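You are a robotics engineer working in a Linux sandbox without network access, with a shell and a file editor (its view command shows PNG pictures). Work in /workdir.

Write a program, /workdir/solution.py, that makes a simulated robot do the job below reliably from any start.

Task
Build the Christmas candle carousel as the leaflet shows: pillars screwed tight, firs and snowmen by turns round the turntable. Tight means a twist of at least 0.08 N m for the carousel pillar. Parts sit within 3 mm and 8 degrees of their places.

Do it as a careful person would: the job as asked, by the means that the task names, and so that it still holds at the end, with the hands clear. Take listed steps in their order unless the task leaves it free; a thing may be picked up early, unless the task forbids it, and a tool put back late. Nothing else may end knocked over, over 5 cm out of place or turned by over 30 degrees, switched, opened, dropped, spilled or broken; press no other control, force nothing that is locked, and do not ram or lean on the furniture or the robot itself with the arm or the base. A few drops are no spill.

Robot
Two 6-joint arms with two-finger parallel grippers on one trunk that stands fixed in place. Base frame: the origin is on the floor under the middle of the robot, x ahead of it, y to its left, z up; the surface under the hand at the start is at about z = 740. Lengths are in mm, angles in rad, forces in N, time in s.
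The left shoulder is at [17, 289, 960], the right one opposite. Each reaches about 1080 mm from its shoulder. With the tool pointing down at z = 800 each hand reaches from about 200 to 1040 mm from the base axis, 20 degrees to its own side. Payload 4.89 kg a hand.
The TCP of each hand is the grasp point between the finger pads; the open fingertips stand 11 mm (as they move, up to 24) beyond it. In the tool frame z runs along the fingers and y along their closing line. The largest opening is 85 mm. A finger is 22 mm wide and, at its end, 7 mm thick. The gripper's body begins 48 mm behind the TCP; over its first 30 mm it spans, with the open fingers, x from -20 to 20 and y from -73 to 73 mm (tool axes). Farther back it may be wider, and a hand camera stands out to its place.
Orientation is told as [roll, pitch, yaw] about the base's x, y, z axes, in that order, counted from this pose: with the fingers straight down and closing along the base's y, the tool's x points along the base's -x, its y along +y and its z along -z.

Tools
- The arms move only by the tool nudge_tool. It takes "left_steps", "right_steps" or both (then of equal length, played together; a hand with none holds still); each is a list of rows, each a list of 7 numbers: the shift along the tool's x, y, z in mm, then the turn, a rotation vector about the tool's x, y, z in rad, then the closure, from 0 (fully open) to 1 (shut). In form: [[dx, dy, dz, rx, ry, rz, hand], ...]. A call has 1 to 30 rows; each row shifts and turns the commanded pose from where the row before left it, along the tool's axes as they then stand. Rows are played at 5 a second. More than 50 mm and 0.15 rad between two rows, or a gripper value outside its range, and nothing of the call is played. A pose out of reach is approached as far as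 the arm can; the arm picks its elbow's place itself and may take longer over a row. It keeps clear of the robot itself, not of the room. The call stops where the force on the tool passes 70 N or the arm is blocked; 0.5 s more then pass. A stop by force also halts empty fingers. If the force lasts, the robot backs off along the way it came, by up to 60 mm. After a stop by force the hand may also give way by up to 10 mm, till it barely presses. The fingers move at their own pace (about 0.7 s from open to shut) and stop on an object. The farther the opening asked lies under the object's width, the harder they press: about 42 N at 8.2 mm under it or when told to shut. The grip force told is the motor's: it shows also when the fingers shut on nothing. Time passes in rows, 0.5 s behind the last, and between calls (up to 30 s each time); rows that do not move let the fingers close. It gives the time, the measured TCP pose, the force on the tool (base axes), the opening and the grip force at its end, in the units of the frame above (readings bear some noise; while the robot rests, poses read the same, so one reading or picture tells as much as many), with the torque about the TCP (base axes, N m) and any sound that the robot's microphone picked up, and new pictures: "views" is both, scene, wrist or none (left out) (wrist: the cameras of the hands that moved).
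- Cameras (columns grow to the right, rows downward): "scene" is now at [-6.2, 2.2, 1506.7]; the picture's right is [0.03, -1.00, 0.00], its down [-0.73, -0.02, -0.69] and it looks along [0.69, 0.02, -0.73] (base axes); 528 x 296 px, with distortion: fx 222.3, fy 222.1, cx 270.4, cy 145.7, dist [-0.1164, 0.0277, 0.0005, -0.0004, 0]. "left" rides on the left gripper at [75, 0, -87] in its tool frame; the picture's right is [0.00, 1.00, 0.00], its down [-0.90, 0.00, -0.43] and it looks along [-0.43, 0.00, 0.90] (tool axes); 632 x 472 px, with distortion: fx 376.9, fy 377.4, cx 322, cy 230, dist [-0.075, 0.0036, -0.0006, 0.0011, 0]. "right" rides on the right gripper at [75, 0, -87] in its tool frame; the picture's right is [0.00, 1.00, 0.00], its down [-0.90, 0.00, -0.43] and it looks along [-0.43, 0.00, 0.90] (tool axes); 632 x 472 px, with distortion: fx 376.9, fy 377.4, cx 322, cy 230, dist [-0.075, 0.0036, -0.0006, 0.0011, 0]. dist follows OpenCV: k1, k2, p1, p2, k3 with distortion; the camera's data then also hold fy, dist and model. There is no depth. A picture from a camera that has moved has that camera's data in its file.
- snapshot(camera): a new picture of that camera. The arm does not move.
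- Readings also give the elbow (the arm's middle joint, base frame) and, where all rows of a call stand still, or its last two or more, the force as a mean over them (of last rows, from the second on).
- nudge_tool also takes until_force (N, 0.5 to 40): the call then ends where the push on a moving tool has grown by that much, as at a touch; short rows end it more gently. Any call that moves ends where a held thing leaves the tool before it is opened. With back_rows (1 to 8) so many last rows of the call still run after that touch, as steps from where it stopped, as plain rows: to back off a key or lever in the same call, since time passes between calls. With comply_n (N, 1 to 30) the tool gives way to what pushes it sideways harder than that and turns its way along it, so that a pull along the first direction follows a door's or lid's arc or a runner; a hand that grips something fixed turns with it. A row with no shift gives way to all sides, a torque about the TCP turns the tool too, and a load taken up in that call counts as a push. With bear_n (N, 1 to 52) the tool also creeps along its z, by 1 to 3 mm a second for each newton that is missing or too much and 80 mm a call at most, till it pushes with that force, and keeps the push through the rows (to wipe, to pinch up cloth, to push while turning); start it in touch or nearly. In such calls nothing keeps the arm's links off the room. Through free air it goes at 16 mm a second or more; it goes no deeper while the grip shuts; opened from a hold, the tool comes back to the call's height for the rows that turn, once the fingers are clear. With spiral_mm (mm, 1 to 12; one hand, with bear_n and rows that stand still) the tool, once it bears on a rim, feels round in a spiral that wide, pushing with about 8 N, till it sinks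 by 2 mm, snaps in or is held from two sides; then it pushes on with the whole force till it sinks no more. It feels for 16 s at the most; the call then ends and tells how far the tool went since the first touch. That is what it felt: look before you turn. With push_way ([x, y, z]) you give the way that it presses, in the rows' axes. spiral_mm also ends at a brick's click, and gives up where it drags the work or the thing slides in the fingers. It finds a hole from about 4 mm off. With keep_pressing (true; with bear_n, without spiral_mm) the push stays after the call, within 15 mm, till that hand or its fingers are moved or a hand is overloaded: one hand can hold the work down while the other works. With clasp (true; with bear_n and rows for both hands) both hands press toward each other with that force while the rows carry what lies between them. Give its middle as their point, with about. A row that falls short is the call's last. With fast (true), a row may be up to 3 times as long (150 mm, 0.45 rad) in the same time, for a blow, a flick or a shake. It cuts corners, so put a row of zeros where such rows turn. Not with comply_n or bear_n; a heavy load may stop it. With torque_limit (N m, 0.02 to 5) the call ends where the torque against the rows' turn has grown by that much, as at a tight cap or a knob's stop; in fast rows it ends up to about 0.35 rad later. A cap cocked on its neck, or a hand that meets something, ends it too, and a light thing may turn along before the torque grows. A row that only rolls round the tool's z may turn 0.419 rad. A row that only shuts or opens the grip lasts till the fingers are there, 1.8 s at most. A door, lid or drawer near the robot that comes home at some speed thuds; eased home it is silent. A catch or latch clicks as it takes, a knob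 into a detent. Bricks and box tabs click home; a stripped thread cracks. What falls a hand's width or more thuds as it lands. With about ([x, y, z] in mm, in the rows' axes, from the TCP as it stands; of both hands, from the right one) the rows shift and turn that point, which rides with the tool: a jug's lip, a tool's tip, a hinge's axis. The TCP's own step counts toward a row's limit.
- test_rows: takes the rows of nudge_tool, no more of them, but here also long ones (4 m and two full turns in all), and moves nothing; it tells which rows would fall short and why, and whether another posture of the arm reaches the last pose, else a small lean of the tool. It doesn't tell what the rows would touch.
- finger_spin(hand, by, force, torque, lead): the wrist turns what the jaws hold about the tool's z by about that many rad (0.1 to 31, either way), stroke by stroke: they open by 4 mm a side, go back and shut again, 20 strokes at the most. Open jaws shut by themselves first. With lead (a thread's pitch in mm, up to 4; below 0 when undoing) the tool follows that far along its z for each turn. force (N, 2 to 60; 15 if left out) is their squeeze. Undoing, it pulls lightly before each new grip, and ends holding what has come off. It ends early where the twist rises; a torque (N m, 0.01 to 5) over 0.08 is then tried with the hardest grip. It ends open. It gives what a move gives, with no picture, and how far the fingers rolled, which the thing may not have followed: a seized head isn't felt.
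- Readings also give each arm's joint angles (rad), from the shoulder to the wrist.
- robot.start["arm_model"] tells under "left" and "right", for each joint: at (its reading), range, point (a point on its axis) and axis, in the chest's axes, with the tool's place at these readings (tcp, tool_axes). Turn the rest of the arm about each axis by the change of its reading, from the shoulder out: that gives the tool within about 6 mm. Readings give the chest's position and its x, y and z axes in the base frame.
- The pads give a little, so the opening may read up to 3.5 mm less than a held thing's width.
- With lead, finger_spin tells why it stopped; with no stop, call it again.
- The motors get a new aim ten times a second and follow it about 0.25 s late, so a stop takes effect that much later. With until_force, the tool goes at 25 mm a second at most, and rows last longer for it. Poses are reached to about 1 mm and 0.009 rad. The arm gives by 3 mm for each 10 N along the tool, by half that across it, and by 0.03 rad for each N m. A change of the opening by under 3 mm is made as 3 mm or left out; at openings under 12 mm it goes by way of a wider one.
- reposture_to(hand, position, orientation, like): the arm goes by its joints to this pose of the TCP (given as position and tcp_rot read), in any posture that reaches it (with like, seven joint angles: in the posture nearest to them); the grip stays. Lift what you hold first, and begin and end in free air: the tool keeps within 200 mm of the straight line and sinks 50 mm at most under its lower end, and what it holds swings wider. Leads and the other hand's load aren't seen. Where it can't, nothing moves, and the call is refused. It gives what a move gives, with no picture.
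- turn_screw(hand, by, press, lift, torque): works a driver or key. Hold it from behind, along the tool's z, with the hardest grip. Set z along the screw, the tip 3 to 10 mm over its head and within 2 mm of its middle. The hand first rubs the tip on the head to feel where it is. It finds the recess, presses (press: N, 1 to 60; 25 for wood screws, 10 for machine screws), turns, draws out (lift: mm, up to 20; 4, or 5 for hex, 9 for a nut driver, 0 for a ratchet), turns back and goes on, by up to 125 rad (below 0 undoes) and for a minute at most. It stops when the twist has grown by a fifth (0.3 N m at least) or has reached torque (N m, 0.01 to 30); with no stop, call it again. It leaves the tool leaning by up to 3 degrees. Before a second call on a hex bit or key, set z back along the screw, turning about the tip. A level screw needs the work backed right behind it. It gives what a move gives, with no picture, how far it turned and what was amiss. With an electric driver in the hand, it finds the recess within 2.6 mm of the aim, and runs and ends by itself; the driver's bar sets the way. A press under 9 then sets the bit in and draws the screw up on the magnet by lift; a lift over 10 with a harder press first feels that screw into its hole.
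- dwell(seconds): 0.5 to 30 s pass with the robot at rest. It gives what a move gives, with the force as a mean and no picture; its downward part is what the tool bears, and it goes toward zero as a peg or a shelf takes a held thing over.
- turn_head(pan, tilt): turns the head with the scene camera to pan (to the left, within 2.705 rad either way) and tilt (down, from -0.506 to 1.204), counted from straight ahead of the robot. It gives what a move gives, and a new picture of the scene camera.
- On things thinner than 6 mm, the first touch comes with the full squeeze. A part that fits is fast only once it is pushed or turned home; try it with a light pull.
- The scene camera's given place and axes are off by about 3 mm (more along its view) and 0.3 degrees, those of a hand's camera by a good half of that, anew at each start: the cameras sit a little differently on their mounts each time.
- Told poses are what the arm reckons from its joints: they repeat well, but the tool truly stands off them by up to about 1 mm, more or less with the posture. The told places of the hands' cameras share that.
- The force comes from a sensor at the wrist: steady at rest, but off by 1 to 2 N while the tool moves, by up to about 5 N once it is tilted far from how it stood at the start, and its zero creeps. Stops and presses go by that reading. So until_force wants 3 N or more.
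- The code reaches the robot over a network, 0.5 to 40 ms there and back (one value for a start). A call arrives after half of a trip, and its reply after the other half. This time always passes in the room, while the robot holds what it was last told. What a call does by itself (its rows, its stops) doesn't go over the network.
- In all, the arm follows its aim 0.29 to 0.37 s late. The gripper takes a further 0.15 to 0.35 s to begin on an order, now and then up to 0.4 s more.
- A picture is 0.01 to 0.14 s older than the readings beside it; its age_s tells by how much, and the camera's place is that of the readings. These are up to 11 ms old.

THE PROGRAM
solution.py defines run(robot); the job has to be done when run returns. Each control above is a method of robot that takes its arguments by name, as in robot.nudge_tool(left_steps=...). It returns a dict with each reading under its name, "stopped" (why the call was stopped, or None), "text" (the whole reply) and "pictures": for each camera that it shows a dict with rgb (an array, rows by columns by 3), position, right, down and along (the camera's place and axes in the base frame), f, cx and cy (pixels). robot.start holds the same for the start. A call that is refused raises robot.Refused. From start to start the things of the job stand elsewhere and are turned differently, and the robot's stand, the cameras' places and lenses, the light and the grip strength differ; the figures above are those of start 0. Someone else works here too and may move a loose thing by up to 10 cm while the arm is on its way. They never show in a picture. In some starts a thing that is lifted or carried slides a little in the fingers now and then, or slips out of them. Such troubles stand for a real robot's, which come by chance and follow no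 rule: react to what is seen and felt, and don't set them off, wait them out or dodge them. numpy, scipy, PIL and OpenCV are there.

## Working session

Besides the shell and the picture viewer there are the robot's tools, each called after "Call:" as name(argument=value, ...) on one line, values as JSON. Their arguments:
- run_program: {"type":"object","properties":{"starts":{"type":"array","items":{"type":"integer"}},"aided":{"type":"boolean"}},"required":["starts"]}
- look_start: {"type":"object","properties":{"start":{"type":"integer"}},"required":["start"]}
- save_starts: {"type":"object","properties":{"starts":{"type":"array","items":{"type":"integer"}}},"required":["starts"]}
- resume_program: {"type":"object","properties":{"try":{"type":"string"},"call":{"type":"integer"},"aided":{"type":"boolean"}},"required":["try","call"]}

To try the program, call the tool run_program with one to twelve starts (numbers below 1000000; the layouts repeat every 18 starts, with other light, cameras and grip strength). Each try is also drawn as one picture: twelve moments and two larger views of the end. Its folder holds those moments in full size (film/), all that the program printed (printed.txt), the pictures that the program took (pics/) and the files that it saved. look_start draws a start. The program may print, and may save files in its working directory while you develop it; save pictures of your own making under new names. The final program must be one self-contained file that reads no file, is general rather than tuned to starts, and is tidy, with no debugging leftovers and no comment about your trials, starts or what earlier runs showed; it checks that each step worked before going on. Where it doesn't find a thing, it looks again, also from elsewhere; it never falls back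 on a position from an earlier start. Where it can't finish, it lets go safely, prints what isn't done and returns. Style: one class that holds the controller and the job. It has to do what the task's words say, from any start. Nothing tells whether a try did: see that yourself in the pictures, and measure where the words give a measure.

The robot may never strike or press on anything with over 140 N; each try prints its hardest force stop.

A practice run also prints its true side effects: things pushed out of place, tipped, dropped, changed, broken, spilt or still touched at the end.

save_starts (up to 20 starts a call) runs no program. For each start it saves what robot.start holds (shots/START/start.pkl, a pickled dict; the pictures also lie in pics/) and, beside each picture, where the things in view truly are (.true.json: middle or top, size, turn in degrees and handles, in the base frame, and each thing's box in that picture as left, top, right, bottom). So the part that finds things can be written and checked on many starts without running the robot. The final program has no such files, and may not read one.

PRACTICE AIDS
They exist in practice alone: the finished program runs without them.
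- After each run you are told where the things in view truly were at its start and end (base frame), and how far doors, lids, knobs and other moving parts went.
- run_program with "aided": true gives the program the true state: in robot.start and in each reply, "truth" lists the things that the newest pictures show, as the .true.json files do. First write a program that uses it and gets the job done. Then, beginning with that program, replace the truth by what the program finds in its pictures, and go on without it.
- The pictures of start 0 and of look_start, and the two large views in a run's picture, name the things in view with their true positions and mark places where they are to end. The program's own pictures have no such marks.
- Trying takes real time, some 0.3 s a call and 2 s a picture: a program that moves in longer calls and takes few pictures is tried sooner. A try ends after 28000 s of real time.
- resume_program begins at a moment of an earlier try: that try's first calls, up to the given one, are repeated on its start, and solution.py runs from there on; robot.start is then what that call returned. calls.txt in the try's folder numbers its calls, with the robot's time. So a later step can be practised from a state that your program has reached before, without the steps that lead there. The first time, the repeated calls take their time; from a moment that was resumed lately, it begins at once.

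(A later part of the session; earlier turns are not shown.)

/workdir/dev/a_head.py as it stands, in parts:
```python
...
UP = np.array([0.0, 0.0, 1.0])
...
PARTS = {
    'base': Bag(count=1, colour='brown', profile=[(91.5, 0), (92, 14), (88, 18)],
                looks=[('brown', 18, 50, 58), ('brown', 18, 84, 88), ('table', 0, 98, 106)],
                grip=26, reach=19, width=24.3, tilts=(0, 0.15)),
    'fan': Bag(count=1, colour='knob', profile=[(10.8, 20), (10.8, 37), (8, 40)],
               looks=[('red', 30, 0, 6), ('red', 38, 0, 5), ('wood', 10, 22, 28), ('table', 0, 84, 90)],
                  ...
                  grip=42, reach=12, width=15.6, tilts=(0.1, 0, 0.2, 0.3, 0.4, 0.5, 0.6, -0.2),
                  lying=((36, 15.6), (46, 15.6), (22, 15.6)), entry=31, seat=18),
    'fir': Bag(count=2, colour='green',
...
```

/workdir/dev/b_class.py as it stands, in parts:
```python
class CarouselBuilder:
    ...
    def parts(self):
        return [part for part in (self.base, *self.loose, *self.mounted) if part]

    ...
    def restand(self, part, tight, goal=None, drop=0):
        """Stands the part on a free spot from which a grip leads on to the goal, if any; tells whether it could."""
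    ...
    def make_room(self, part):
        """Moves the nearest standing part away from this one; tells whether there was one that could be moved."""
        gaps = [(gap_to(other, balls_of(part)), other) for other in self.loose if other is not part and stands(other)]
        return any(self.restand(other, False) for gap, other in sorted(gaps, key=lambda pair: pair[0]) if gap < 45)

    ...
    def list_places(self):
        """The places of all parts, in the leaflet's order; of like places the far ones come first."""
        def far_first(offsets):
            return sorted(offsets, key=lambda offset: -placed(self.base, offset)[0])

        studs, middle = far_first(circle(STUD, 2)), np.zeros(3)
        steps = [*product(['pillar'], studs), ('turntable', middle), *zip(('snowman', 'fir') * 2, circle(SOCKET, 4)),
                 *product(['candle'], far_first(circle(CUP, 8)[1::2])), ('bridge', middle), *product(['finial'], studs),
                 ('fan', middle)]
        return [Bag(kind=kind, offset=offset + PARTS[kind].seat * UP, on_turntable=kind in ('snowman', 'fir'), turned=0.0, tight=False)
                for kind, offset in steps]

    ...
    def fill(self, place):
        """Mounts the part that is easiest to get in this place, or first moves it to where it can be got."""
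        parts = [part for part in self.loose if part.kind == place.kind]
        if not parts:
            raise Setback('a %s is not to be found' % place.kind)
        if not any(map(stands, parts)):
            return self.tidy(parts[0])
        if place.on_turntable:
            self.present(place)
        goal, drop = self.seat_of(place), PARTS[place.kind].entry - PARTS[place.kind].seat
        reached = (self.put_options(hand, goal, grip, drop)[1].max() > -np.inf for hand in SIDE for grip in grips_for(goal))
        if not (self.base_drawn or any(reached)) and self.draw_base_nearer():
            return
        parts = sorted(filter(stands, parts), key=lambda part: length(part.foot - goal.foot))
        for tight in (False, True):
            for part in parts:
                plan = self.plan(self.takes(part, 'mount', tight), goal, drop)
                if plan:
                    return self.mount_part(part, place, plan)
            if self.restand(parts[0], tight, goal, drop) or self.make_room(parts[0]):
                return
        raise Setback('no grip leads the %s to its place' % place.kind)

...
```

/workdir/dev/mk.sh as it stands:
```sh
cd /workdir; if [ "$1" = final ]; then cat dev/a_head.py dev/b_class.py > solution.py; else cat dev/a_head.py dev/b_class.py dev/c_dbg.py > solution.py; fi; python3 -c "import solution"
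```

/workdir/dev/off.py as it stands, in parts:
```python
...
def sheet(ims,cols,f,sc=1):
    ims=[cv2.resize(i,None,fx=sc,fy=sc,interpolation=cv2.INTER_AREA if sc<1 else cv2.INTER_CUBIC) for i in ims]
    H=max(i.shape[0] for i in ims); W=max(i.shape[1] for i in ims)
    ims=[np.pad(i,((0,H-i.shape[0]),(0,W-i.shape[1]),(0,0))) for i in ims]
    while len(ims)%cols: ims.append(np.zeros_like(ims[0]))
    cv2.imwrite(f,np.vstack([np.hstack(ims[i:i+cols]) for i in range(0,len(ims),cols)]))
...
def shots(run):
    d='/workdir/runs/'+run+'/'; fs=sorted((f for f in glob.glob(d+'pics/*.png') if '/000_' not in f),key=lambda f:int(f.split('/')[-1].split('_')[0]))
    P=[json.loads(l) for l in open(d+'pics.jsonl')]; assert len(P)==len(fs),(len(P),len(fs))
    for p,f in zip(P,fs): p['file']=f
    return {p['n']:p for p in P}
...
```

```bash
cd /workdir && python3 - <<'E'
import re
b=open('dev/b_class.py').read()
b=b.replace("""            if self.restand(parts[0], tight, goal, drop) or self.make_room(parts[0]):
                return
""","""            if (tight or place.detours < 2) and (self.restand(parts[0], tight, goal, drop) or self.make_room(parts[0])):
                place.detours += 1
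                return
""")
b=b.replace("""        return [Bag(kind=kind, offset=offset + PARTS[kind].seat * UP, on_turntable=kind in ('snowman', 'fir'), turned=0.0, tight=False)
                for kind, offset in steps]""","""        return [Bag(kind=kind, offset=offset + PARTS[kind].seat * UP, on_turntable=kind in ('snowman', 'fir'),
                    detours=0, turned=0.0, tight=False) for kind, offset in steps]""")
open('dev/b_class.py','w').write(b)
a=open('dev/a_head.py').read()
a=a.replace("lying=((36, 15.6), (46, 15.6), (22, 15.6))","lying=((36, 15.6), (46, 15.6), (22, 15.6), (10, 15.6))")
open('dev/a_head.py','w').write(a)
E
sh dev/mk.sh
```

```text
(no output)
```

Call:
run_program(starts=[72,75,77,80,81,83,91,92,94,96,97,107], aided=true)

```text
start 72: the program ran to its end; ended at 819 s after 385 calls; force stops 0; side effects: none; picture: runs/020_start72/film.png
truly, at the start (base frame, mm): carousel base middle [713.0, -68.0, 755.0], turned -105.0 degrees; finial middle [849.0, 279.0, 754.0], turned -177.0 degrees; finial middle [870.0, -87.0, 754.0], turned 179.0 degrees; carousel turntable middle [820.0, -277.0, 835.0], turned 59.0 degrees; wooden fir middle [658.0, -225.0, 768.0], turned 178.0 degrees; wooden snowman middle [540.0, 68.0, 767.0], turned -154.0 degrees; wooden fir middle [639.0, -362.0, 768.0], turned -145.0 degrees; wooden snowman middle [665.0, -312.0, 767.0], turned -125.0 degrees; carousel bridge middle [560.0, -93.0, 746.0], turned -81.0 degrees; fan wheel middle [647.0, 215.0, 760.0], turned -32.0 degrees; short candle middle [612.0, -253.0, 771.0], turned 57.0 degrees; short candle middle [483.0, -312.0, 771.0], turned -29.0 degrees; short candle middle [545.0, -300.0, 775.0], turned -90.0 degrees;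 short candle middle [566.0, -406.0, 771.0], turned 83.0 degrees; carousel pillar middle [819.0, 122.0, 814.0], turned -89.0 degrees; carousel pillar middle [867.0, 177.0, 814.0], turned -54.0 degrees
truly, at the end (base frame, mm): carousel base middle [716.0, -67.0, 755.0], turned -108.0 degrees; finial middle [849.0, 279.0, 754.0], turned -177.0 degrees; finial middle [870.0, -87.0, 754.0], turned 179.0 degrees; carousel turntable middle [716.0, -68.0, 856.0], turned 76.0 degrees; wooden fir middle [658.0, -225.0, 768.0], turned 178.0 degrees; wooden snowman middle [540.0, 68.0, 767.0], turned -154.0 degrees; wooden fir middle [639.0, -362.0, 768.0], turned -145.0 degrees; wooden snowman middle [759.0, -105.0, 771.0], turned 106.0 degrees; carousel bridge middle [560.0, -93.0, 746.0], turned -81.0 degrees; fan wheel middle [647.0, 215.0, 760.0], turned -32.0 degrees; short candle middle [612.0, -253.0, 771.0], turned 57.0 degrees; short candle middle [483.0, -312.0, 771.0], turned -29.0 degrees; short candle middle [545.0, -300.0, 775.0], turned -90.0 degrees; short candle middle [566.0, -406.0, 771.0], turned 83.0 degrees; carousel pillar middle [737.0, -5.0, 833.0], turned -97.0 degrees; carousel pillar middle [695.0, -130.0, 833.0], turned -78.0 degrees
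Setback: the snowman slipped out
Setback: no grip picks up the fallen snowman
Setback: no grip picks up the fallen snowman
Setback: no grip picks up the fallen snowman
Setback: no grip picks up the fallen snowman
Setback: no grip picks up the fallen snowman
Setback: no grip picks up the fallen snowman
Setback: no grip picks up the fallen snowman
Not done: snowman, fir, snowman, fir, candle, candle, candle, candle, bridge, finial, finial, fan

start 75: the program ran to its end; ended at 2400 s after 975 calls; force stops 0; side effects: py table on the floor; picture: runs/020_start75/film.png
truly, at the start (base frame, mm): carousel base middle [689.0, 115.0, 755.0], turned 7.0 degrees; finial middle [627.0, -112.0, 754.0], turned 165.0 degrees; finial middle [858.0, 247.0, 754.0], turned 145.0 degrees; carousel turntable middle [768.0, -133.0, 835.0], turned -171.0 degrees; wooden fir middle [838.0, 71.0, 768.0], turned -119.0 degrees; wooden snowman middle [804.0, -51.0, 767.0], turned 78.0 degrees; wooden fir middle [659.0, -246.0, 768.0], turned 38.0 degrees; wooden snowman middle [509.0, 51.0, 767.0], turned -163.0 degrees; carousel bridge middle [492.0, -117.0, 746.0], turned 88.0 degrees; fan wheel middle [652.0, 332.0, 760.0], turned -98.0 degrees; short candle middle [608.0, -19.0, 771.0], turned 177.0 degrees; short candle middle [601.0, -60.0, 771.0], turned -121.0 degrees; short candle middle [676.0, -82.0, 771.0], turned 109.0 degrees; short candle middle [619.0, -292.0, 771.0], turned -109.0 degrees; carousel pillar middle [859.0, 178.0, 814.0], turned -84.0 degrees; carousel pillar middle [796.0, 275.0, 814.0], turned -114.0 degrees
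truly, at the end (base frame, mm): carousel base middle [688.0, 113.0, 755.0], turned 7.0 degrees; finial middle [627.0, -112.0, 754.0], turned 165.0 degrees; finial middle [858.0, 247.0, 754.0], turned 145.0 degrees; wooden fir middle [838.0, 71.0, 768.0], turned -119.0 degrees; wooden snowman middle [804.0, -51.0, 767.0], turned 78.0 degrees; wooden fir middle [659.0, -246.0, 768.0], turned 38.0 degrees; wooden snowman middle [509.0, 51.0, 767.0], turned -163.0 degrees; carousel bridge middle [492.0, -117.0, 746.0], turned 88.0 degrees; fan wheel middle [652.0, 332.0, 760.0], turned -98.0 degrees; short candle middle [608.0, -19.0, 771.0], turned 177.0 degrees; short candle middle [601.0, -60.0, 771.0], turned -121.0 degrees; short candle middle [676.0, -82.0, 771.0], turned 109.0 degrees; short candle middle [619.0, -292.0, 771.0], turned -109.0 degrees; carousel pillar middle [753.0, 120.0, 833.0], turned -91.0 degrees; carousel pillar middle [622.0, 105.0, 833.0], turned -128.0 degrees
Setback: the turntable slipped out
Setback: the turntable slipped out
Setback: a turntable is not to be found
Setback: a turntable is not to be found
Setback: a turntable is not to be found
Setback: a turntable is not to be found
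Setback: a turntable is not to be found
Setback: a turntable is not to be found
Not done: turntable, snowman, fir, snowman, fir, candle, candle, candle, candle, bridge, finial, finial, fan

start 77: the simulator could not run this start; take another

start 80: the program ran to its end; ended at 1140 s after 521 calls; force stops 0; side effects: none; picture: runs/020_start80/film.png
truly, at the start (base frame, mm): carousel base middle [881.0, -52.0, 755.0], turned 162.0 degrees; finial middle [698.0, 90.0, 754.0], turned 60.0 degrees; finial middle [593.0, 48.0, 754.0], turned -117.0 degrees; carousel turntable middle [926.0, -241.0, 835.0], turned -87.0 degrees; wooden fir middle [681.0, -151.0, 768.0], turned 92.0 degrees; wooden snowman middle [599.0, -110.0, 767.0], turned 12.0 degrees; wooden fir middle [718.0, -284.0, 768.0], turned -71.0 degrees; wooden snowman middle [931.0, -379.0, 767.0], turned -27.0 degrees; carousel bridge middle [654.0, -57.0, 746.0], turned -1.0 degrees; fan wheel middle [658.0, 228.0, 760.0], turned 90.0 degrees; short candle middle [593.0, -265.0, 771.0], turned -39.0 degrees; short candle middle [659.0, -218.0, 775.0], turned 67.0 degrees; short candle middle [651.0, -298.0, 775.0], turned -96.0 degrees; short candle middle [606.0, -391.0, 771.0], turned 24.0 degrees; carousel pillar middle [792.0, 138.0, 814.0], turned -54.0 degrees; carousel pillar middle [957.0, 181.0, 814.0], turned -84.0 degrees
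truly, at the end (base frame, mm): carousel base middle [885.0, -49.0, 755.0], turned 158.0 degrees; finial middle [946.0, -73.0, 910.0], turned 15.0 degrees; finial middle [824.0, -24.0, 910.0], turned -116.0 degrees; carousel turntable middle [885.0, -48.0, 856.0], turned -114.0 degrees; wooden fir middle [898.0, -19.0, 794.0], turned -55.0 degrees; wooden snowman middle [914.0, -61.0, 793.0], turned 144.0 degrees; wooden fir middle [872.0, -78.0, 794.0], turned -6.0 degrees; wooden snowman middle [855.0, -35.0, 793.0], turned -60.0 degrees; carousel bridge middle [885.0, -48.0, 889.0], turned -22.0 degrees; fan wheel middle [885.0, -49.0, 951.0], turned 67.0 degrees; short candle middle [856.0, 18.0, 789.0], turned -75.0 degrees; short candle middle [951.0, -20.0, 789.0], turned 30.0 degrees; short candle middle [913.0, -115.0, 789.0], turned -22.0 degrees; short candle middle [819.0, -78.0, 789.0], turned 69.0 degrees; carousel pillar middle [823.0, -24.0, 833.0], turned -62.0 degrees; carousel pillar middle [946.0, -73.0, 833.0], turned -103.0 degrees
Setback: the snowman slipped out
The carousel is built.

start 81: the program ran to its end; ended at 1112 s after 518 calls; force stops 0; side effects: none; picture: runs/020_start81/film.png
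truly, at the start (base frame, mm): carousel base middle [740.0, 14.0, 755.0], turned -93.0 degrees; finial middle [936.0, 141.0, 754.0], turned -159.0 degrees; finial middle [916.0, -10.0, 754.0], turned -81.0 degrees; carousel turntable middle [895.0, -190.0, 835.0], turned 52.0 degrees; wooden fir middle [869.0, -50.0, 768.0], turned 88.0 degrees; wooden snowman middle [674.0, -207.0, 767.0], turned -131.0 degrees; wooden fir middle [763.0, -230.0, 768.0], turned -96.0 degrees; wooden snowman middle [688.0, -298.0, 767.0], turned 120.0 degrees; carousel bridge middle [587.0, 51.0, 746.0], turned 89.0 degrees; fan wheel middle [623.0, 360.0, 760.0], turned -78.0 degrees; short candle middle [648.0, -140.0, 771.0], turned -146.0 degrees; short candle middle [702.0, -138.0, 771.0], turned -59.0 degrees; short candle middle [545.0, -198.0, 771.0], turned -70.0 degrees; short candle middle [784.0, -151.0, 771.0], turned 6.0 degrees; carousel pillar middle [814.0, 153.0, 814.0], turned -95.0 degrees; carousel pillar middle [747.0, 207.0, 814.0], turned -97.0 degrees
truly, at the end (base frame, mm): carousel base middle [739.0, 18.0, 755.0], turned -95.0 degrees; finial middle [733.0, -48.0, 910.0], turned 94.0 degrees; finial middle [745.0, 84.0, 910.0], turned -20.0 degrees; carousel turntable middle [739.0, 18.0, 856.0], turned -5.0 degrees; wooden fir middle [771.0, 15.0, 794.0], turned -115.0 degrees; wooden snowman middle [742.0, 50.0, 793.0], turned -129.0 degrees; wooden fir middle [707.0, 21.0, 794.0], turned -103.0 degrees; wooden snowman middle [737.0, -14.0, 793.0], turned -167.0 degrees; carousel bridge middle [740.0, 18.0, 889.0], turned 85.0 degrees; fan wheel middle [739.0, 18.0, 951.0], turned -108.0 degrees; short candle middle [693.0, 74.0, 789.0], turned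 -139.0 degrees; short candle middle [785.0, -37.0, 789.0], turned 75.0 degrees; short candle middle [684.0, -28.0, 789.0], turned -55.0 degrees; short candle middle [794.0, 64.0, 789.0], turned 13.0 degrees; carousel pillar middle [745.0, 84.0, 833.0], turned -102.0 degrees; carousel pillar middle [733.0, -48.0, 833.0], turned -112.0 degrees
Setback: the snowman slipped out
Setback: the finial slipped out
The carousel is built.

start 83: the program ran to its end; ended at 1545 s after 683 calls; force stops 0; side effects: none; picture: runs/020_start83/film.png
truly, at the start (base frame, mm): carousel base middle [813.0, -48.0, 755.0], turned 167.0 degrees; finial middle [900.0, 170.0, 754.0], turned -20.0 degrees; finial middle [917.0, 126.0, 754.0], turned 92.0 degrees; carousel turntable middle [863.0, -255.0, 835.0], turned 129.0 degrees; wooden fir middle [666.0, -240.0, 768.0], turned 86.0 degrees; wooden snowman middle [739.0, -297.0, 767.0], turned 33.0 degrees; wooden fir middle [756.0, -350.0, 768.0], turned -83.0 degrees; wooden snowman middle [669.0, -118.0, 767.0], turned -17.0 degrees; carousel bridge middle [578.0, -14.0, 746.0], turned 60.0 degrees; fan wheel middle [672.0, 228.0, 760.0], turned -151.0 degrees; short candle middle [615.0, -157.0, 771.0], turned 134.0 degrees; short candle middle [538.0, -252.0, 771.0], turned -99.0 degrees; short candle middle [653.0, -304.0, 771.0], turned -152.0 degrees; short candle middle [722.0, -437.0, 771.0], turned -121.0 degrees; carousel pillar middle [801.0, 91.0, 814.0], turned -87.0 degrees; carousel pillar middle [858.0, 106.0, 814.0], turned -71.0 degrees
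truly, at the end (base frame, mm): carousel base middle [815.0, -51.0, 755.0], turned 163.0 degrees; finial middle [752.0, -32.0, 910.0], turned -27.0 degrees; finial middle [878.0, -71.0, 910.0], turned 106.0 degrees; carousel turntable middle [815.0, -51.0, 856.0], turned 73.0 degrees; wooden fir middle [824.0, -20.0, 794.0], turned 3.0 degrees; wooden snowman middle [784.0, -42.0, 793.0], turned 168.0 degrees; wooden fir middle [805.0, -82.0, 794.0], turned -8.0 degrees; wooden snowman middle [845.0, -61.0, 793.0], turned 116.0 degrees; carousel bridge middle [815.0, -51.0, 889.0], turned -18.0 degrees; fan wheel middle [815.0, -51.0, 951.0], turned -173.0 degrees; short candle middle [751.0, -84.0, 789.0], turned -34.0 degrees; short candle middle [848.0, -115.0, 789.0], turned -9.0 degrees; short candle middle [879.0, -18.0, 789.0], turned 169.0 degrees; short candle middle [781.0, 13.0, 789.0], turned 174.0 degrees; carousel pillar middle [752.0, -31.0, 833.0], turned -95.0 degrees; carousel pillar middle [877.0, -71.0, 833.0], turned -85.0 degrees
Setback: the snowman slipped out
Setback: the snowman slipped out
Setback: the snowman slipped out
Setback: the candle slipped out
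The carousel is built.

start 91: the program ran to its end; ended at 905 s after 437 calls; force stops 0; side effects: none; picture: runs/020_start91/film.png
truly, at the start (base frame, mm): carousel base middle [821.0, 32.0, 755.0], turned -94.0 degrees; finial middle [681.0, 85.0, 754.0], turned 57.0 degrees; finial middle [854.0, 223.0, 754.0], turned -147.0 degrees; carousel turntable middle [898.0, -163.0, 835.0], turned -79.0 degrees; wooden fir middle [665.0, -53.0, 768.0], turned -138.0 degrees; wooden snowman middle [676.0, 164.0, 767.0], turned 75.0 degrees; wooden fir middle [846.0, -262.0, 768.0], turned 67.0 degrees; wooden snowman middle [668.0, 11.0, 767.0], turned -134.0 degrees; carousel bridge middle [572.0, 28.0, 746.0], turned -115.0 degrees; fan wheel middle [655.0, 409.0, 760.0], turned -15.0 degrees; short candle middle [745.0, -168.0, 771.0], turned -50.0 degrees; short candle middle [586.0, -142.0, 775.0], turned -101.0 degrees; short candle middle [696.0, -101.0, 771.0], turned -143.0 degrees; short candle middle [595.0, -282.0, 771.0], turned 49.0 degrees; carousel pillar middle [798.0, 177.0, 814.0], turned -73.0 degrees; carousel pillar middle [722.0, 252.0, 814.0], turned -83.0 degrees
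truly, at the end (base frame, mm): carousel base middle [819.0, 29.0, 755.0], turned -95.0 degrees; finial middle [824.0, 95.0, 910.0], turned 122.0 degrees; carousel turntable middle [819.0, 30.0, 856.0], turned 175.0 degrees; wooden fir middle [851.0, 27.0, 794.0], turned 71.0 degrees; wooden snowman middle [821.0, 61.0, 793.0], turned -18.0 degrees; wooden fir middle [787.0, 32.0, 794.0], turned 69.0 degrees; wooden snowman middle [816.0, -2.0, 793.0], turned -36.0 degrees; carousel bridge middle [819.0, 29.0, 889.0], turned -94.0 degrees; fan wheel middle [819.0, 30.0, 951.0], turned -45.0 degrees; short candle middle [865.0, -25.0, 789.0], turned -81.0 degrees; short candle middle [772.0, 85.0, 789.0], turned -93.0 degrees; short candle middle [874.0, 76.0, 789.0], turned -99.0 degrees; short candle middle [763.0, -17.0, 789.0], turned 72.0 degrees; carousel pillar middle [824.0, 95.0, 833.0], turned -77.0 degrees; carousel pillar middle [813.0, -36.0, 833.0], turned -104.0 degrees
The carousel is built.

start 92: the program ran to its end; ended at 879 s after 426 calls; force stops 0; side effects: none; picture: runs/020_start92/film.png
truly, at the start (base frame, mm): carousel base middle [781.0, 58.0, 755.0], turned -3.0 degrees; finial middle [595.0, -12.0, 754.0], turned -86.0 degrees; finial middle [588.0, 99.0, 754.0], turned -78.0 degrees; carousel turntable middle [753.0, -132.0, 835.0], turned 65.0 degrees; wooden fir middle [636.0, -29.0, 768.0], turned -8.0 degrees; wooden snowman middle [745.0, -231.0, 767.0], turned 26.0 degrees; wooden fir middle [642.0, -274.0, 768.0], turned -156.0 degrees; wooden snowman middle [650.0, -111.0, 767.0], turned 33.0 degrees; carousel bridge middle [517.0, 49.0, 746.0], turned -85.0 degrees; fan wheel middle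 [620.0, 294.0, 760.0], turned 75.0 degrees; short candle middle [511.0, -92.0, 775.0], turned -94.0 degrees; short candle middle [649.0, -166.0, 771.0], turned 89.0 degrees; short candle middle [650.0, -201.0, 771.0], turned 9.0 degrees; short candle middle [567.0, -263.0, 771.0], turned -154.0 degrees; carousel pillar middle [846.0, 220.0, 814.0], turned -123.0 degrees; carousel pillar middle [765.0, 282.0, 814.0], turned -127.0 degrees
truly, at the end (base frame, mm): carousel base middle [779.0, 59.0, 755.0], turned -5.0 degrees; finial middle [845.0, 53.0, 910.0], turned -64.0 degrees; finial middle [713.0, 64.0, 910.0], turned -64.0 degrees; carousel turntable middle [779.0, 59.0, 856.0], turned 84.0 degrees; wooden fir middle [782.0, 91.0, 794.0], turned -123.0 degrees; wooden snowman middle [747.0, 62.0, 793.0], turned 3.0 degrees; wooden fir middle [776.0, 27.0, 794.0], turned -74.0 degrees; wooden snowman middle [811.0, 56.0, 793.0], turned -134.0 degrees; carousel bridge middle [779.0, 59.0, 889.0], turned -5.0 degrees; fan wheel middle [780.0, 59.0, 951.0], turned 60.0 degrees; short candle middle [733.0, 115.0, 789.0], turned -124.0 degrees; short candle middle [835.0, 106.0, 789.0], turned 36.0 degrees; short candle middle [826.0, 4.0, 789.0], turned 114.0 degrees; short candle middle [725.0, 12.0, 789.0], turned -93.0 degrees; carousel pillar middle [845.0, 54.0, 833.0], turned -132.0 degrees; carousel pillar middle [714.0, 64.0, 833.0], turned -141.0 degrees
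The carousel is built.

start 94: the simulator could not run this start; take another

start 96: the program ran to its end; ended at 1364 s after 625 calls; force stops 0; side effects: none; picture: runs/020_start96/film.png
truly, at the start (base frame, mm): carousel base middle [781.0, 50.0, 755.0], turned 178.0 degrees; finial middle [669.0, 306.0, 754.0], turned 59.0 degrees; carousel turntable middle [797.0, -221.0, 835.0], turned -52.0 degrees; wooden fir middle [637.0, -130.0, 768.0], turned 101.0 degrees; wooden snowman middle [481.0, -136.0, 767.0], turned 81.0 degrees; wooden fir middle [650.0, -333.0, 768.0], turned -131.0 degrees; wooden snowman middle [655.0, -11.0, 767.0], turned 160.0 degrees; carousel bridge middle [600.0, 79.0, 746.0], turned -94.0 degrees; fan wheel middle [545.0, 279.0, 760.0], turned 11.0 degrees; short candle middle [574.0, -48.0, 771.0], turned 64.0 degrees; short candle middle [574.0, -175.0, 775.0], turned -91.0 degrees; short candle middle [552.0, -318.0, 771.0], turned -44.0 degrees; short candle middle [495.0, -268.0, 771.0], turned -120.0 degrees; carousel pillar middle [725.0, 220.0, 814.0], turned -87.0 degrees; carousel pillar middle [812.0, 304.0, 814.0], turned -58.0 degrees; card holder middle [574.0, -195.0, 749.0], turned -91.0 degrees
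truly, at the end (base frame, mm): carousel base middle [786.0, 52.0, 755.0], turned 172.0 degrees; finial middle [720.0, 61.0, 910.0], turned 152.0 degrees; finial middle [851.0, 43.0, 910.0], turned 27.0 degrees; carousel turntable middle [786.0, 52.0, 856.0], turned -96.0 degrees; wooden fir middle [789.0, 84.0, 794.0], turned -19.0 degrees; wooden snowman middle [754.0, 56.0, 793.0], turned 44.0 degrees; wooden fir middle [783.0, 20.0, 794.0], turned -147.0 degrees; wooden snowman middle [818.0, 49.0, 793.0], turned -54.0 degrees; carousel bridge middle [785.0, 52.0, 889.0], turned 172.0 degrees; fan wheel middle [786.0, 52.0, 951.0], turned -4.0 degrees; short candle middle [844.0, 96.0, 789.0], turned -10.0 degrees; short candle middle [830.0, -6.0, 789.0], turned -12.0 degrees; short candle middle [729.0, 8.0, 789.0], turned 9.0 degrees; short candle middle [742.0, 110.0, 789.0], turned -142.0 degrees; carousel pillar middle [851.0, 43.0, 833.0], turned -144.0 degrees; carousel pillar middle [720.0, 61.0, 833.0], turned -72.0 degrees
Setback: the pillar slipped out
Setback: the fir slipped out
Setback: the finial slipped out
Setback: the finial does not sit in the fingers as it should
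The carousel is built.

start 97: the program ran to its end; ended at 1202 s after 553 calls; force stops 0; side effects: none; picture: runs/020_start97/film.png
truly, at the start (base frame, mm): carousel base middle [685.0, 2.0, 755.0], turned -87.0 degrees; finial middle [788.0, 150.0, 754.0], turned -128.0 degrees; finial middle [569.0, 137.0, 754.0], turned 42.0 degrees; carousel turntable middle [760.0, -241.0, 835.0], turned 150.0 degrees; wooden fir middle [638.0, -161.0, 768.0], turned 6.0 degrees; wooden snowman middle [817.0, -96.0, 767.0], turned 20.0 degrees; wooden fir middle [609.0, -332.0, 768.0], turned 5.0 degrees; wooden snowman middle [556.0, -119.0, 767.0], turned 101.0 degrees; carousel bridge middle [524.0, -7.0, 746.0], turned -91.0 degrees; fan wheel middle [613.0, 277.0, 760.0], turned -72.0 degrees; short candle middle [490.0, -151.0, 771.0], turned -132.0 degrees; short candle middle [650.0, -249.0, 771.0], turned 160.0 degrees; short candle middle [482.0, -292.0, 771.0], turned 87.0 degrees; short candle middle [535.0, -363.0, 771.0], turned -144.0 degrees; carousel pillar middle [743.0, 171.0, 814.0], turned -77.0 degrees; carousel pillar middle [764.0, 241.0, 814.0], turned -63.0 degrees
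truly, at the end (base frame, mm): carousel base middle [687.0, -1.0, 755.0], turned -90.0 degrees; finial middle [788.0, 150.0, 754.0], turned -128.0 degrees; finial middle [569.0, 137.0, 754.0], turned 42.0 degrees; carousel turntable middle [687.0, -1.0, 856.0], turned 88.0 degrees; wooden fir middle [719.0, -1.0, 794.0], turned 169.0 degrees; wooden snowman middle [688.0, 31.0, 793.0], turned -79.0 degrees; wooden fir middle [627.0, 15.0, 774.0], turned 99.0 degrees; wooden snowman middle [686.0, -33.0, 793.0], turned 151.0 degrees; carousel bridge middle [524.0, -7.0, 746.0], turned -91.0 degrees; fan wheel middle [613.0, 277.0, 760.0], turned -72.0 degrees; short candle middle [674.0, -13.0, 797.0], turned 149.0 degrees; short candle middle [738.0, -52.0, 789.0], turned -50.0 degrees; short candle middle [482.0, -292.0, 771.0], turned 87.0 degrees; short candle middle [535.0, -363.0, 771.0], turned -144.0 degrees; carousel pillar middle [687.0, -67.0, 833.0], turned -101.0 degrees; carousel pillar middle [686.0, 65.0, 833.0], turned -81.0 degrees
Setback: the candle slipped out
Setback: no grip picks up the fallen candle
Setback: no grip picks up the fallen candle
Setback: no grip picks up the fallen candle
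Setback: no grip picks up the fallen candle
Setback: no grip picks up the fallen candle
Setback: no grip picks up the fallen candle
Setback: no grip picks up the fallen candle
Not done: fir, candle, candle, candle, bridge, finial, finial, fan

start 107: the simulator could not run this start; take another
```

```bash
cd /workdir; ls -d runs/020*; for s in 77 94 107; do ls runs/020_start$s 2>/dev/null | head; tail -5 runs/020_start$s/log.txt 2>/dev/null | cut -c1-200; done; df -h /workdir | tail -1; for s in 72 75 97; do echo == $s; grep -E "SETBACK|FAILED|INJECT|identify|make_room|across|tight" runs/020_start$s/log.txt | cut -c1-220 | head -14; done
```

```text
runs/020_start107
runs/020_start72
runs/020_start75
runs/020_start77
runs/020_start80
runs/020_start81
runs/020_start83
runs/020_start91
runs/020_start92
runs/020_start94
runs/020_start96
runs/020_start97
log.txt
pics
pics.jsonl
printed.txt
room.pkl
solution.py
states.pkl
 288  571.9  STEP fill candle
 288  571.9    plan candle [728.8, -292.5, 793.9]   ('right', 0.1, 42, 0, 21.4, [-0.0, 0.1, 2.62, 0.1]) 0.25
 292  584.0    sight candle [732.6, -292.3, 740.0] moved [2.6, 0.2, 0.0] {'out': 0.85, 'no': 102} true d[-2.6, 1.3, 0.2] z740.0 tilt0 yaw-150.0
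 294  588.0    settle 0 [0.5, 0.2, 0.0]
 297  591.1    held candle d [-0.2, -0.5, 0.1] w 15.5 {'out': 0.65, 'no': 77} true d[-2.4, 0.9, -0.2] z777.0 tilt1 yaw-150.0
log.txt
pics
pics.jsonl
printed.txt
room.pkl
solution.py
states.pkl
 347  672.7    base [712.8, 71.7, 740.1] 85.82 moved [0.0, -0.3, 0.0] -0.02 {'out': 0.8, 'no': 334, 'cup': 0.9, 'nc': 67}
 347  672.7  STEP fill candle
 347  672.7    plan candle [606.7, -269.2, 793.9]   ('left', 0.1, 42, 0, 22.7, [-0.79, 0.1, -0.52, 0.1]) 0.1
 351  686.2    sight candle [608.9, -269.3, 740.0] moved [1.4, 0.7, 0.0] {'out': 0.79, 'no': 100} true d[0.1, 0.3, 0.2] z740.0 tilt0 yaw-70.0
 353  690.3    settle 0 [-0.4, -0.2, 0.3]
log.txt
pics
pics.jsonl
printed.txt
room.pkl
solution.py
states.pkl
 318  649.0    settle 1 [-0.4, 0.3, -0.3]
 319  653.3    sink fir 24.51 seat 26 entry 33
 322  656.2    base [869.6, 62.4, 739.8] 80.89 moved [0.3, 0.2, -0.1] -0.01 {'out': 0.82, 'no': 297, 'cup': 0.94, 'nc': 98}
 322  656.2  STEP fill candle
 322  656.2    plan candle [751.4, -69.5, 793.9]   ('left', 0.1, 42, 0, 11.9, [-0.39, 0.1, 0.13, 0.1]) 0.09
/dev/vda        252G  6.3G   75G   8% /
== 72
  50   99.9  STEP screw_tight pillar
 105  211.4  STEP screw_tight pillar
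 169  347.8    INJECT snowman [728.5, -129.2, 997.9]
 172  352.6    SETBACK the snowman slipped out
 203  410.9      identify snowman [763.2, -104.1, 771.8] True mid [760.7, -104.3, 771.9] lean 106.35 bearing 26.22 sup 0.89 true d[-1.1, -0.4, -1.1] z750.0 tilt105 yaw106.0
 203  410.9    STEP make_room snowman
 203  410.9    STEP make_room snowman
 203  410.9    SETBACK no grip picks up the fallen snowman
 233  467.7      identify snowman [763.1, -104.1, 771.1] True mid [760.8, -104.2, 771.7] lean 106.41 bearing 26.36 sup 0.85 true d[-1.1, -0.5, -0.9] z750.0 tilt105 yaw106.0
 233  467.7    STEP make_room snowman
 233  467.7    STEP make_room snowman
 233  467.7    SETBACK no grip picks up the fallen snowman
 263  526.2      identify snowman [761.1, -105.3, 770.2] True mid [760.8, -104.2, 771.8] lean 106.7 bearing 26.12 sup 0.89 true d[-1.2, -0.5, -1.0] z750.0 tilt105 yaw106.0
 263  526.2    STEP make_room snowman
== 75
  51  100.9  STEP screw_tight pillar
 105  205.8  STEP screw_tight pillar
 154  307.3    INJECT turntable [703.7, 59.0, 814.0]
 157  311.4    SETBACK the turntable slipped out
 189  374.1      identify turntable [691.4, 61.8, 840.0] True mid [688.7, 57.9, 858.1] lean 9.86 bearing -172.01 sup 0.82 true d[1.5, -0.9, 0.9] z757.0 tilt10 yaw-161.0
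 210  420.4    INJECT turntable [585.5, 166.8, 993.2]
 213  424.5    SETBACK the turntable slipped out
 244  484.3      identify turntable [939.0, 468.0, 757.1] False mid [934.6, 481.8, 756.2] lean 90.0 bearing 95.52 sup 0.18 true d[-1266.5, -326.8, -731.2] z-44.0 tilt104 yaw-109.0
 250  496.1      identify turntable [937.3, 11.0, 799.1] False mid [932.8, 6.9, 801.8] lean 0.0 bearing 0.0 sup 0.08 true d[-1264.8, 149.1, -777.8] z-44.0 tilt104 yaw-109.0
 256  508.4      identify turntable [942.0, 175.5, 785.5] False mid [950.4, 70.7, 789.1] lean 90.0 bearing -77.07 sup 0.08 true d[-1282.6, 86.3, -764.1] z-44.0 tilt104 yaw-109.0
 286  572.8      identify turntable [945.4, 474.4, 757.4] False mid [933.8, 485.2, 758.5] lean 97.42 bearing 93.41 sup 0.17 true d[-1265.7, -330.2, -733.3] z-44.0 tilt104 yaw-109.0
 292  585.1      identify turntable [940.4, 38.8, 812.1] False mid [948.6, 24.9, 816.3] lean 0.0 bearing 0.0 sup 0.09 true d[-1280.6, 131.1, -792.3] z-44.0 tilt104 yaw-109.0
 298  598.9      identify turntable [687.8, 115.6, 767.9] False mid [686.5, 112.6, 757.4] lean 0.0 bearing 0.0 sup 0.16 true d[-1018.5, 43.4, -733.4] z-44.0 tilt104 yaw-109.0
 328  699.9      identify turntable [940.1, 479.4, 758.2] False mid [934.7, 480.3, 755.4] lean 90.0 bearing 94.89 sup 0.18 true d[-1266.6, -325.3, -730.4] z-44.0 tilt104 yaw-109.0
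== 97
  48   99.9  STEP screw_tight pillar
 101  203.6  STEP screw_tight pillar
 295  589.9    INJECT candle [663.6, -7.8, 996.2]
 298  594.2    SETBACK the candle slipped out
 329  649.3      identify candle [675.6, -12.8, 796.1] True mid [673.1, -13.6, 798.2] lean 0.0 bearing 0.0 sup 0.8 true d[0.9, 0.6, -0.8] z766.0 tilt0 yaw149.0
 335  667.7      identify fir [631.7, 14.7, 773.8] True mid [625.2, 15.2, 773.6] lean 120.04 bearing 157.65 sup 0.71 true d[1.9, -0.2, 0.5] z746.0 tilt119 yaw99.0
 335  667.7    STEP make_room candle
 335  667.7    STEP make_room candle
 335  667.7    SETBACK no grip picks up the fallen candle
 365  741.0      identify candle [675.0, -12.5, 796.6] True mid [673.1, -13.5, 798.4] lean 0.0 bearing 0.0 sup 0.81 true d[0.9, 0.5, -1.0] z766.0 tilt0 yaw149.0
 371  756.2      identify fir [631.5, 14.8, 772.8] True mid [625.8, 15.6, 772.8] lean 121.17 bearing 156.13 sup 0.63 true d[1.3, -0.7, 1.3] z746.0 tilt119 yaw99.0
 371  756.2    STEP make_room candle
 371  756.2    STEP make_room candle
 371  756.2    SETBACK no grip picks up the fallen candle
```

```bash
cd /workdir && free -m; dmesg 2>/dev/null | tail -5; grep -h "left the tool" runs/01[5-9]*/log.txt runs/020*/log.txt | sed 's/\[.the call.*\] //' | cut -c1-220 | head -40
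```

```text
               total        used        free      shared  buff/cache   available
Mem:            3984         366        3238          13         617        3618
Swap:              0           0           0
 335  695.3    !! ['stopped in row 5 (left hand): the held thing left the tool; the commanded pose is now the measured one'] bridge from [573.0, 29.0, 740.0] at [559.9, 1.5, 803.3]
 150  308.0    !! ['stopped in row 5 (right hand): the held thing left the tool; the commanded pose is now the measured one'] turntable from [768.1, -132.7, 740.0] at [768.2, -132.1, 955.7]
 104  208.8    !! ['stopped in row 13 (left hand): the held thing left the tool; the commanded pose is now the measured one'] pillar from [859.3, 97.0, 740.0] at [709.2, 2.4, 944.7]
 407  832.6  !! ['heard: thud', 'stopped in row 18 (left hand): the held thing left the tool; the commanded pose is now the measured one'] fan from [771.6, 385.3, 740.0] at [748.1, 439.9, 1041.9]
 440  889.0    !! ['heard: thud', 'stopped in row 16 (left hand): the held thing left the tool; the commanded pose is now the measured one'] fan from [756.6, 385.2, 740.0] at [767.0, 214.7, 1041.2]
 178  400.5    !! ['stopped in row 5 (right hand): the held thing left the tool; the commanded pose is now the measured one'] turntable from [862.8, -255.5, 740.0] at [862.7, -255.5, 954.7]
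 526 1060.5    !! ['heard: thud', 'stopped in row 8 (left hand): the held thing left the tool; the commanded pose is now the measured one'] bridge from [619.8, 87.7, 740.0] at [599.4, 65.1, 1007.7]
 179  352.9    !! ['heard: thud', 'stopped in row 11 (right hand): the held thing left the tool; the commanded pose is now the measured one'] snowman from [849.8, -47.7, 740.0] at [807.3, -23.7, 1036.4]
  43   91.3    !! ['stopped in row 13 (left hand): the held thing left the tool; the commanded pose is now the measured one'] pillar from [874.4, 186.0, 740.0] at [886.2, 46.2, 922.0]
 229  481.7    !! ['stopped in row 3 (right hand): the held thing left the tool; the commanded pose is now the measured one']
 357  729.8        !! ['stopped in row 1 (right hand): the held thing left the tool; the commanded pose is now the measured one'] snowman from [685.5, -100.5, 750.9] at [659.3, -99.9, 812.5]
```

```bash
cd /workdir && grep -h "INJECT" runs/019*/log.txt runs/020*/log.txt | awk '{print $4,$5,$6,$7}' | sort | head -60; cat dev/off.py | head -70; cat dev/plantest.py
```

```text
candle [554.6, -139.7, 870.5]
candle [588.2, -61.8, 886.3]
candle [633.2, -124.8, 870.5]
candle [663.6, -7.8, 996.2]
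candle [689.9, -119.7, 994.9]
candle [691.0, -116.4, 994.2]
candle [711.5, -32.0, 855.1]
candle [738.6, -65.7, 813.7]
finial [669.7, 305.1, 890.9]
finial [937.1, 143.8, 834.0]
fir [660.1, -220.6, 995.8]
fir [714.9, -169.6, 817.4]
fir [784.6, -52.9, 996.4]
pillar [709.5, -85.4, 839.1]
pillar [717.2, 138.6, 814.4]
pillar [774.2, 95.7, 838.6]
pillar [831.5, 67.2, 839.2]
snowman [673.9, -127.1, 817.0]
snowman [686.7, -120.4, 841.5]
snowman [728.5, -129.2, 997.9]
snowman [773.3, -188.3, 817.9]
snowman [774.2, -186.1, 817.3]
snowman [806.3, -81.7, 816.6]
snowman [807.2, -76.2, 817.4]
snowman [933.1, -378.4, 816.2]
snowman [933.6, -378.5, 817.1]
turntable [552.0, 154.9, 994.1]
turntable [585.5, 166.8, 993.2]
turntable [585.7, 164.5, 993.0]
turntable [703.4, 61.7, 814.6]
turntable [703.7, 59.0, 814.0]
import json,glob,cv2,numpy as np,sys,time
exec(open('/workdir/dev/a_head.py').read()+open('/workdir/dev/b_class.py').read())
np.set_printoptions(precision=2,suppress=True,linewidth=160)
def pic(f):
    f=f.replace('.png',''); d=json.load(open(f+'.json')); d['rgb']=cv2.imread(f+'.png')[...,::-1].copy(); return d
COL={'table':(90,50,20),'red':(0,0,255),'green':(0,220,0),'plain':(255,255,255),'brown':(20,70,140),'wood':(120,200,230),'brass':(0,255,255)}
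def classes(v):
    im=np.zeros(v.rgb.shape,np.uint8)
    for k,c in COL.items(): im[v.masks[k]>.5]=c
    return im
def sheet(ims,cols,f,sc=1):
    ims=[cv2.resize(i,None,fx=sc,fy=sc,interpolation=cv2.INTER_AREA if sc<1 else cv2.INTER_CUBIC) for i in ims]
    H=max(i.shape[0] for i in ims); W=max(i.shape[1] for i in ims)
    ims=[np.pad(i,((0,H-i.shape[0]),(0,W-i.shape[1]),(0,0))) for i in ims]
    while len(ims)%cols: ims.append(np.zeros_like(ims[0]))
    cv2.imwrite(f,np.vstack([np.hstack(ims[i:i+cols]) for i in range(0,len(ims),cols)]))
def tool_of(v):
    Rc=np.array([[0,1,0],[-.90,0,-.43],[-.43,0,.90]]).T; u,_,vt=np.linalg.svd(Rc); A=v.told_R@(u@vt).T
    return v.told_p-A@np.array([75.7,-.6,-87.2]),A
def load(f,w=85,e=np.zeros(6)):
    v=make_view(pic(f),e,np.ones(3,np.float32)); v.camera=f.replace('.png','').split('_')[-1]
    if 'scene' not in f: hide_fingers(v,*tool_of(v),w)
    return v
def thing_of(t,z=0):
    k=[k for k in PARTS if k in t['name']][0]
    return Bag(kind=k,foot=np.r_[t['centre'][:2],t['foot_top_z'][0]+z],axes=turn(UP*np.radians(t['yaw'])))
def overlay(v,r,size=40):
    uv=project(v,placed(r,outline(v,r)[0])); c=((uv.min(0)+uv.max(0))/2).astype(int); size=max(size,int((uv.max(0)-uv.min(0)).max()/2+20)); k=280/size
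    M=np.array([[k,0,-(c[0]-size)*k],[0,k,-(c[1]-size)*k]],float)
    im=cv2.warpAffine(np.clip(255*(v.rgb/255)**.7,0,255).astype(np.uint8)[...,::-1].copy(),M,(560,560),flags=cv2.INTER_CUBIC)
    for q in uv: cv2.circle(im,tuple(np.round(M@np.r_[q,1]).astype(int).tolist()),1,(255,0,255),-1)
    return im[::-1,::-1].copy()
def stub():
    st={'t':0}
    for h,s in SIDE.items(): st.update({h+'_position':[480,500*s,1080],h+'_tcp_rot':[0,0,0],h+'_width':85})
    return CarouselBuilder(Bag(start=st))
def shots(run):
    d='/workdir/runs/'+run+'/'; fs=sorted((f for f in glob.glob(d+'pics/*.png') if '/000_' not in f),key=lambda f:int(f.split('/')[-1].split('_')[0]))
    P=[json.loads(l) for l in open(d+'pics.jsonl')]; assert len(P)==len(fs),(len(P),len(fs))
    for p,f in zip(P,fs): p['file']=f
    return {p['n']:p for p in P}
import pickle
def states(run):
    f=open('/workdir/runs/'+run+'/states.pkl','rb'); R={}
    while True:
        try: n,a,r=pickle.load(f)
        except EOFError: return R
        R[n]=(a,r)
def at(run,n,S=None,P=None):
    S=S or states(run); P=P or shots(run); a,r=S[n]
    b=CarouselBuilder(Bag(start=r,snapshot=lambda camera:{'pictures':{camera:pic(P[n]['file'])}})); vars(b).update(a)
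    for p in b.mounted:
        if not hasattr(p.place,'on_turntable'): p.place.on_turntable=p.kind in('fir','snowman'); p.place.kind=p.kind; p.place.offset=p.place.offset+21*UP*p.place.on_turntable
    return b,b.look(P[n]['cam'])
def restock(run,b):
    S=states(run); P=shots(run); ns=[n for n in P if P[n]['why'] in('overview','look_from','look_at')][:14]
    V=[remount(at(run,n,S,P)[1],b.mount[P[n]['cam']]) for n in ns]
    c=stub(); c.front=b.front; c.take_stock(V); b.clutter,b.room=c.clutter,c.room; return V
def topview(b,f,extra=()):
    im=np.full((800,1300,3),255,np.uint8)
    for B,c in((b.obstacles(),None),*extra):
        for x,y,z,r in B[B[:,2].argsort()]:
            h=int(np.clip((z-740)*1.2,0,255)); cv2.circle(im,(int(650-y),int(1200-x)),int(r),c or (255-h,120,h),1 if c else -1)
    cv2.imwrite(f,im)
exec(open('/workdir/dev/off.py').read())
import pickle
for s in map(int,sys.argv[1:]):
    d=f'/workdir/runs/011_start{s}/'; J=json.load(open(d+'log.json')); fs=[f for f in sorted(glob.glob(d+'pics/*.png')) if '000_' not in f]
    b=stub(); g=table_grid((250,-200),(900,200)); b.front=g[np.flatnonzero(bare_table([load(fs[-1])],g).mean(1)>.5)[0],0,0]
    t0=time.time(); miss=b.take_stock([load(f) for f in fs[:-1]]); T=[thing_of(t) for t in J['truth']]
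    print('==',s,b.front,miss,'err',max(min(length((p.foot-t.foot)[:2]) for t in T if t.kind==p.kind) for p in b.loose+[b.base]).round(1),np.degrees(wrap(yaw_of(b.base)-yaw_of(T[0]),np.pi)).round(1),len(b.clutter),len(b.room),round(time.time()-t0,1))
    base=b.base; out=[]
    def mount(kind,place):
        goal=b.seat_of(kind,place); sp=PARTS[kind]; drop=sp.entry-sp.seat; t0=time.time()
        for part in sorted((p for p in b.loose if p.kind==kind),key=lambda p:length(p.foot-goal.foot)):
            pl=b.plan(part,goal,drop)
            if pl: break
        b.loose=[p for p in b.loose if p is not part]; r=''
        if pl:
            A=hand_axes(pl.take[3],pl.take[4]); held=Bag(kind=kind,foot=(part.foot-pl.take[:3])@A,axes=A.T@part.axes)
            st=b.route(pl.hand,within_reach(pl.hand,raised(pl.take,35))[0],within_reach(pl.hand,raised(pl.put,drop+20))[0],sp.width,balls_of(held)); r='NOROUTE' if st is None else f'h{st[1][2]-pl.take[2]:.0f}'+'v'*(len(st)-4)
        out.append(f"{kind[:4]}:"+(f"{pl.hand[0]}{pl.tilt},{pl.worth:.0f},{r}" if pl else 'NONE')+f"({time.time()-t0:.0f}s)")
        goal.place=place; b.mounted.append(goal); return goal
    studs=sorted((STUD*heading(a) for a in (0.,np.pi)),key=lambda o:-placed(base,o)[0])
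    for st in studs:
        p=mount('pillar',b.place_on(base,st,'pillar')); w=b.plan_sweep(p,5.4); out.append(f'[{w.hand[0]}{w.tilt},{w.high-w.low:.1f}]'); p.foot[2]-=4
    tt=mount('turntable',b.place_on(base,np.zeros(3),'turntable')); side=b.loading_side(tt); w=b.plan_sweep(tt,1.62); out.append(f'[{w.hand[0]}{w.tilt},{w.high-w.low:.1f}] side{np.degrees(wrap(side)):.0f}')
    for n,k in enumerate(('snowman','fir')*2):
        tt.axes=turn((side-n*np.pi/2)*UP)
        for p in b.mounted: p.foot=placed(p.place.host,p.place.offset)
        mount(k,b.place_on(tt,SOCKET*heading(n*np.pi/2),k))
    for c in sorted(circle(CUP,8)[1::2],key=lambda o:-placed(base,o)[0]): mount('candle',b.place_on(base,c,'candle'))
    mount('bridge',b.place_on(base,np.zeros(3),'bridge'))
    for st in studs: mount('finial',b.place_on(base,st,'finial'))
    mount('fan',b.place_on(base,np.zeros(3),'fan')); print(' '.join(out),flush=True)
```

```bash
cd /workdir && cat dev/mc.py dev/mcv.py; python3 - <<'E'
exec(open('/workdir/dev/off.py').read())
P=shots('020_start72'); ns=[n for n in P if 195<n<=203]
ims=[cv2.imread(P[n]['file'])[::-1,::-1] for n in ns[-3:]]
P=shots('020_start97'); ns=[n for n in P if 322<n<=335]
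ims+=[cv2.imread(P[n]['file'])[::-1,::-1] for n in ns[-6:-3]]
sheet(ims,3,'/tmp/a.png',0.8)
E
```

```text
# offline coverage of tidy(): mc.py seed count
exec(open('/workdir/dev/off.py').read())
import copy,collections
seed,N=int(sys.argv[1]),int(sys.argv[2]); rng=np.random.default_rng(seed)
runs=sorted(glob.glob('/workdir/runs/018_start*'))+[f'/workdir/runs/019_start{s}' for s in (73,75,79,82,86)]
cases=[]
for r in runs:
    run=r.split('/')[-1]; S=states(run); P=shots(run); table,room=pickle.load(open(r+'/room.pkl','rb')); seen=set()
    for n,p in P.items():
        a=S[n][0]
        if 'line_up' in p['whys'] and a['held'] and a['held'].kind not in('fan','bridge'):
            key=(len(a['mounted']))
            if key not in seen: seen.add(key); cases.append((run,n,a,S[n][1],table,room))
def gap(p,balls):
    o=balls_of(p); return (spatial.distance.cdist(o[:,:3],balls[:,:3])-o[:,3:]-balls[:,3]).min()
class Sim(CarouselBuilder):
    def take(s,part,plan): s.forget(part); s.cur=(part,plan); s.log.append(('end' if getattr(plan.grip,'across',0) else '')+part.kind[:4]+('' if stands(part) else '~')+('T' if plan.spare<10 else ''))
    def set_down(s,pose):
        part,plan=s.cur; A=hand_axes(plan.take[3],plan.take[4]); B=hand_axes(pose[3],pose[4]); R=B@A.T
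        q=Bag(kind=part.kind,foot=pose[:3]+R@(part.foot-plan.take[:3])-4*UP,axes=R@part.axes,place=None)
        if stands(q): q.foot[2]=TABLE
        s.loose.append(q); s.laid=q; return q
    def identify(s,kind,spot): s.loose.append(s.laid); return True
res=collections.Counter(); fails=[]; t0=time.time()
for i in range(N):
    run,n,a,rd,table,room=cases[rng.integers(len(cases))]; a=copy.deepcopy(a)
    b=Sim(Bag(start=rd)); vars(b).update(a); b.table=table; b.log=[]; held=b.held; b.held=None; kind=held.kind; b.failures=0
    goal=b.seat_of(b.undone()[0]).foot; balls=b.obstacles(); tree=spatial.cKDTree(table[:,:2])
    own=np.vstack([balls]); d=spatial.cKDTree(own[:,:2]).query(table[:,:2])[0]; b.room=table[(d>52)&(table[:,0]>b.front+45)&(abs(table[:,1])<520)]
    for _ in range(200):
        f=rng.random(); xy=held.origin*(1-f)+goal*f+rng.normal(0,35,3); yaw=rng.uniform(0,2*np.pi)
        lean=np.pi/2+{'fir':.2,'turntable':.25}.get(kind,0); axes=turn(yaw*UP)@turn([0,lean,0])
        p=resting(kind,axes,np.r_[xy[:2],TABLE])
        if gap(p,balls)>0.5: break
    else: continue
    roll=heading(np.array(yaw+np.pi/2))*rng.choice([-1,1])
    for _ in range(int(rng.exponential({'fir':10,'turntable':5}.get(kind,35)))):
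        q=Bag(kind=kind,foot=p.foot+roll,axes=axes,place=None)
        if gap(q,balls)<0.2: break
        p=q
    if tree.query(middle_of(p)[:2])[0]>6 or middle_of(p)[0]<b.front: res['off']+=1; continue
    b.loose.append(p); ok=False; start=copy.deepcopy(p); before=b.obstacles(p)
    try:
        for k in range(6):
            lying=[q for q in b.loose if not stands(q)]
            if not lying: ok=True; break
            b.tidy(lying[0])
    except Setback as e: pass
    res[(kind,ok)]+=1; res['how '+' '.join(x[:3] if x.startswith('end') else 'lie' +x[5:] if '~' in x else 'nb'+x[4:] for x in b.log)]+=ok
    if not ok: fails.append((run,n,start,b.log)); print('FAIL',run,n,kind,middle_of(start).round(),'bearing',np.degrees(wrap(yaw)).round(),'gap',gap(start,before).round(),'to base',length(middle_of(start)[:2]-b.base.foot[:2]).round(),b.log,flush=True)
print(sorted((str(k),v) for k,v in res.items() if v),'%.0fs'%(time.time()-t0))
pickle.dump(fails,open(f'/tmp/fails{seed}.pkl','wb'))
exec(open('/workdir/dev/off.py').read())
ims=[]
for seed in sys.argv[1:]:
    for run,n,p,log in pickle.load(open(f'/tmp/fails{seed}.pkl','rb')):
        a,rd=states(run)[n]; b=CarouselBuilder(Bag(start=rd)); vars(b).update(a); b.held=None
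        topview(b,'/tmp/tv.png',[(balls_of(p),(0,200,0))]); im=cv2.imread('/tmp/tv.png'); x,y,_=middle_of(p); r,c=int(1200-x),int(650-y)
        im=np.pad(im,((200,200),(200,200),(0,0)),constant_values=255)[r+60:r+340,c+60:c+340].copy(); cv2.putText(im,f'{run[-2:]} {p.kind} {x:.0f} {y:.0f}',(3,14),0,.5,(0,0,0)); ims.append(im)
sheet(ims,5,'/workdir/dev/o.png',1.2)
```

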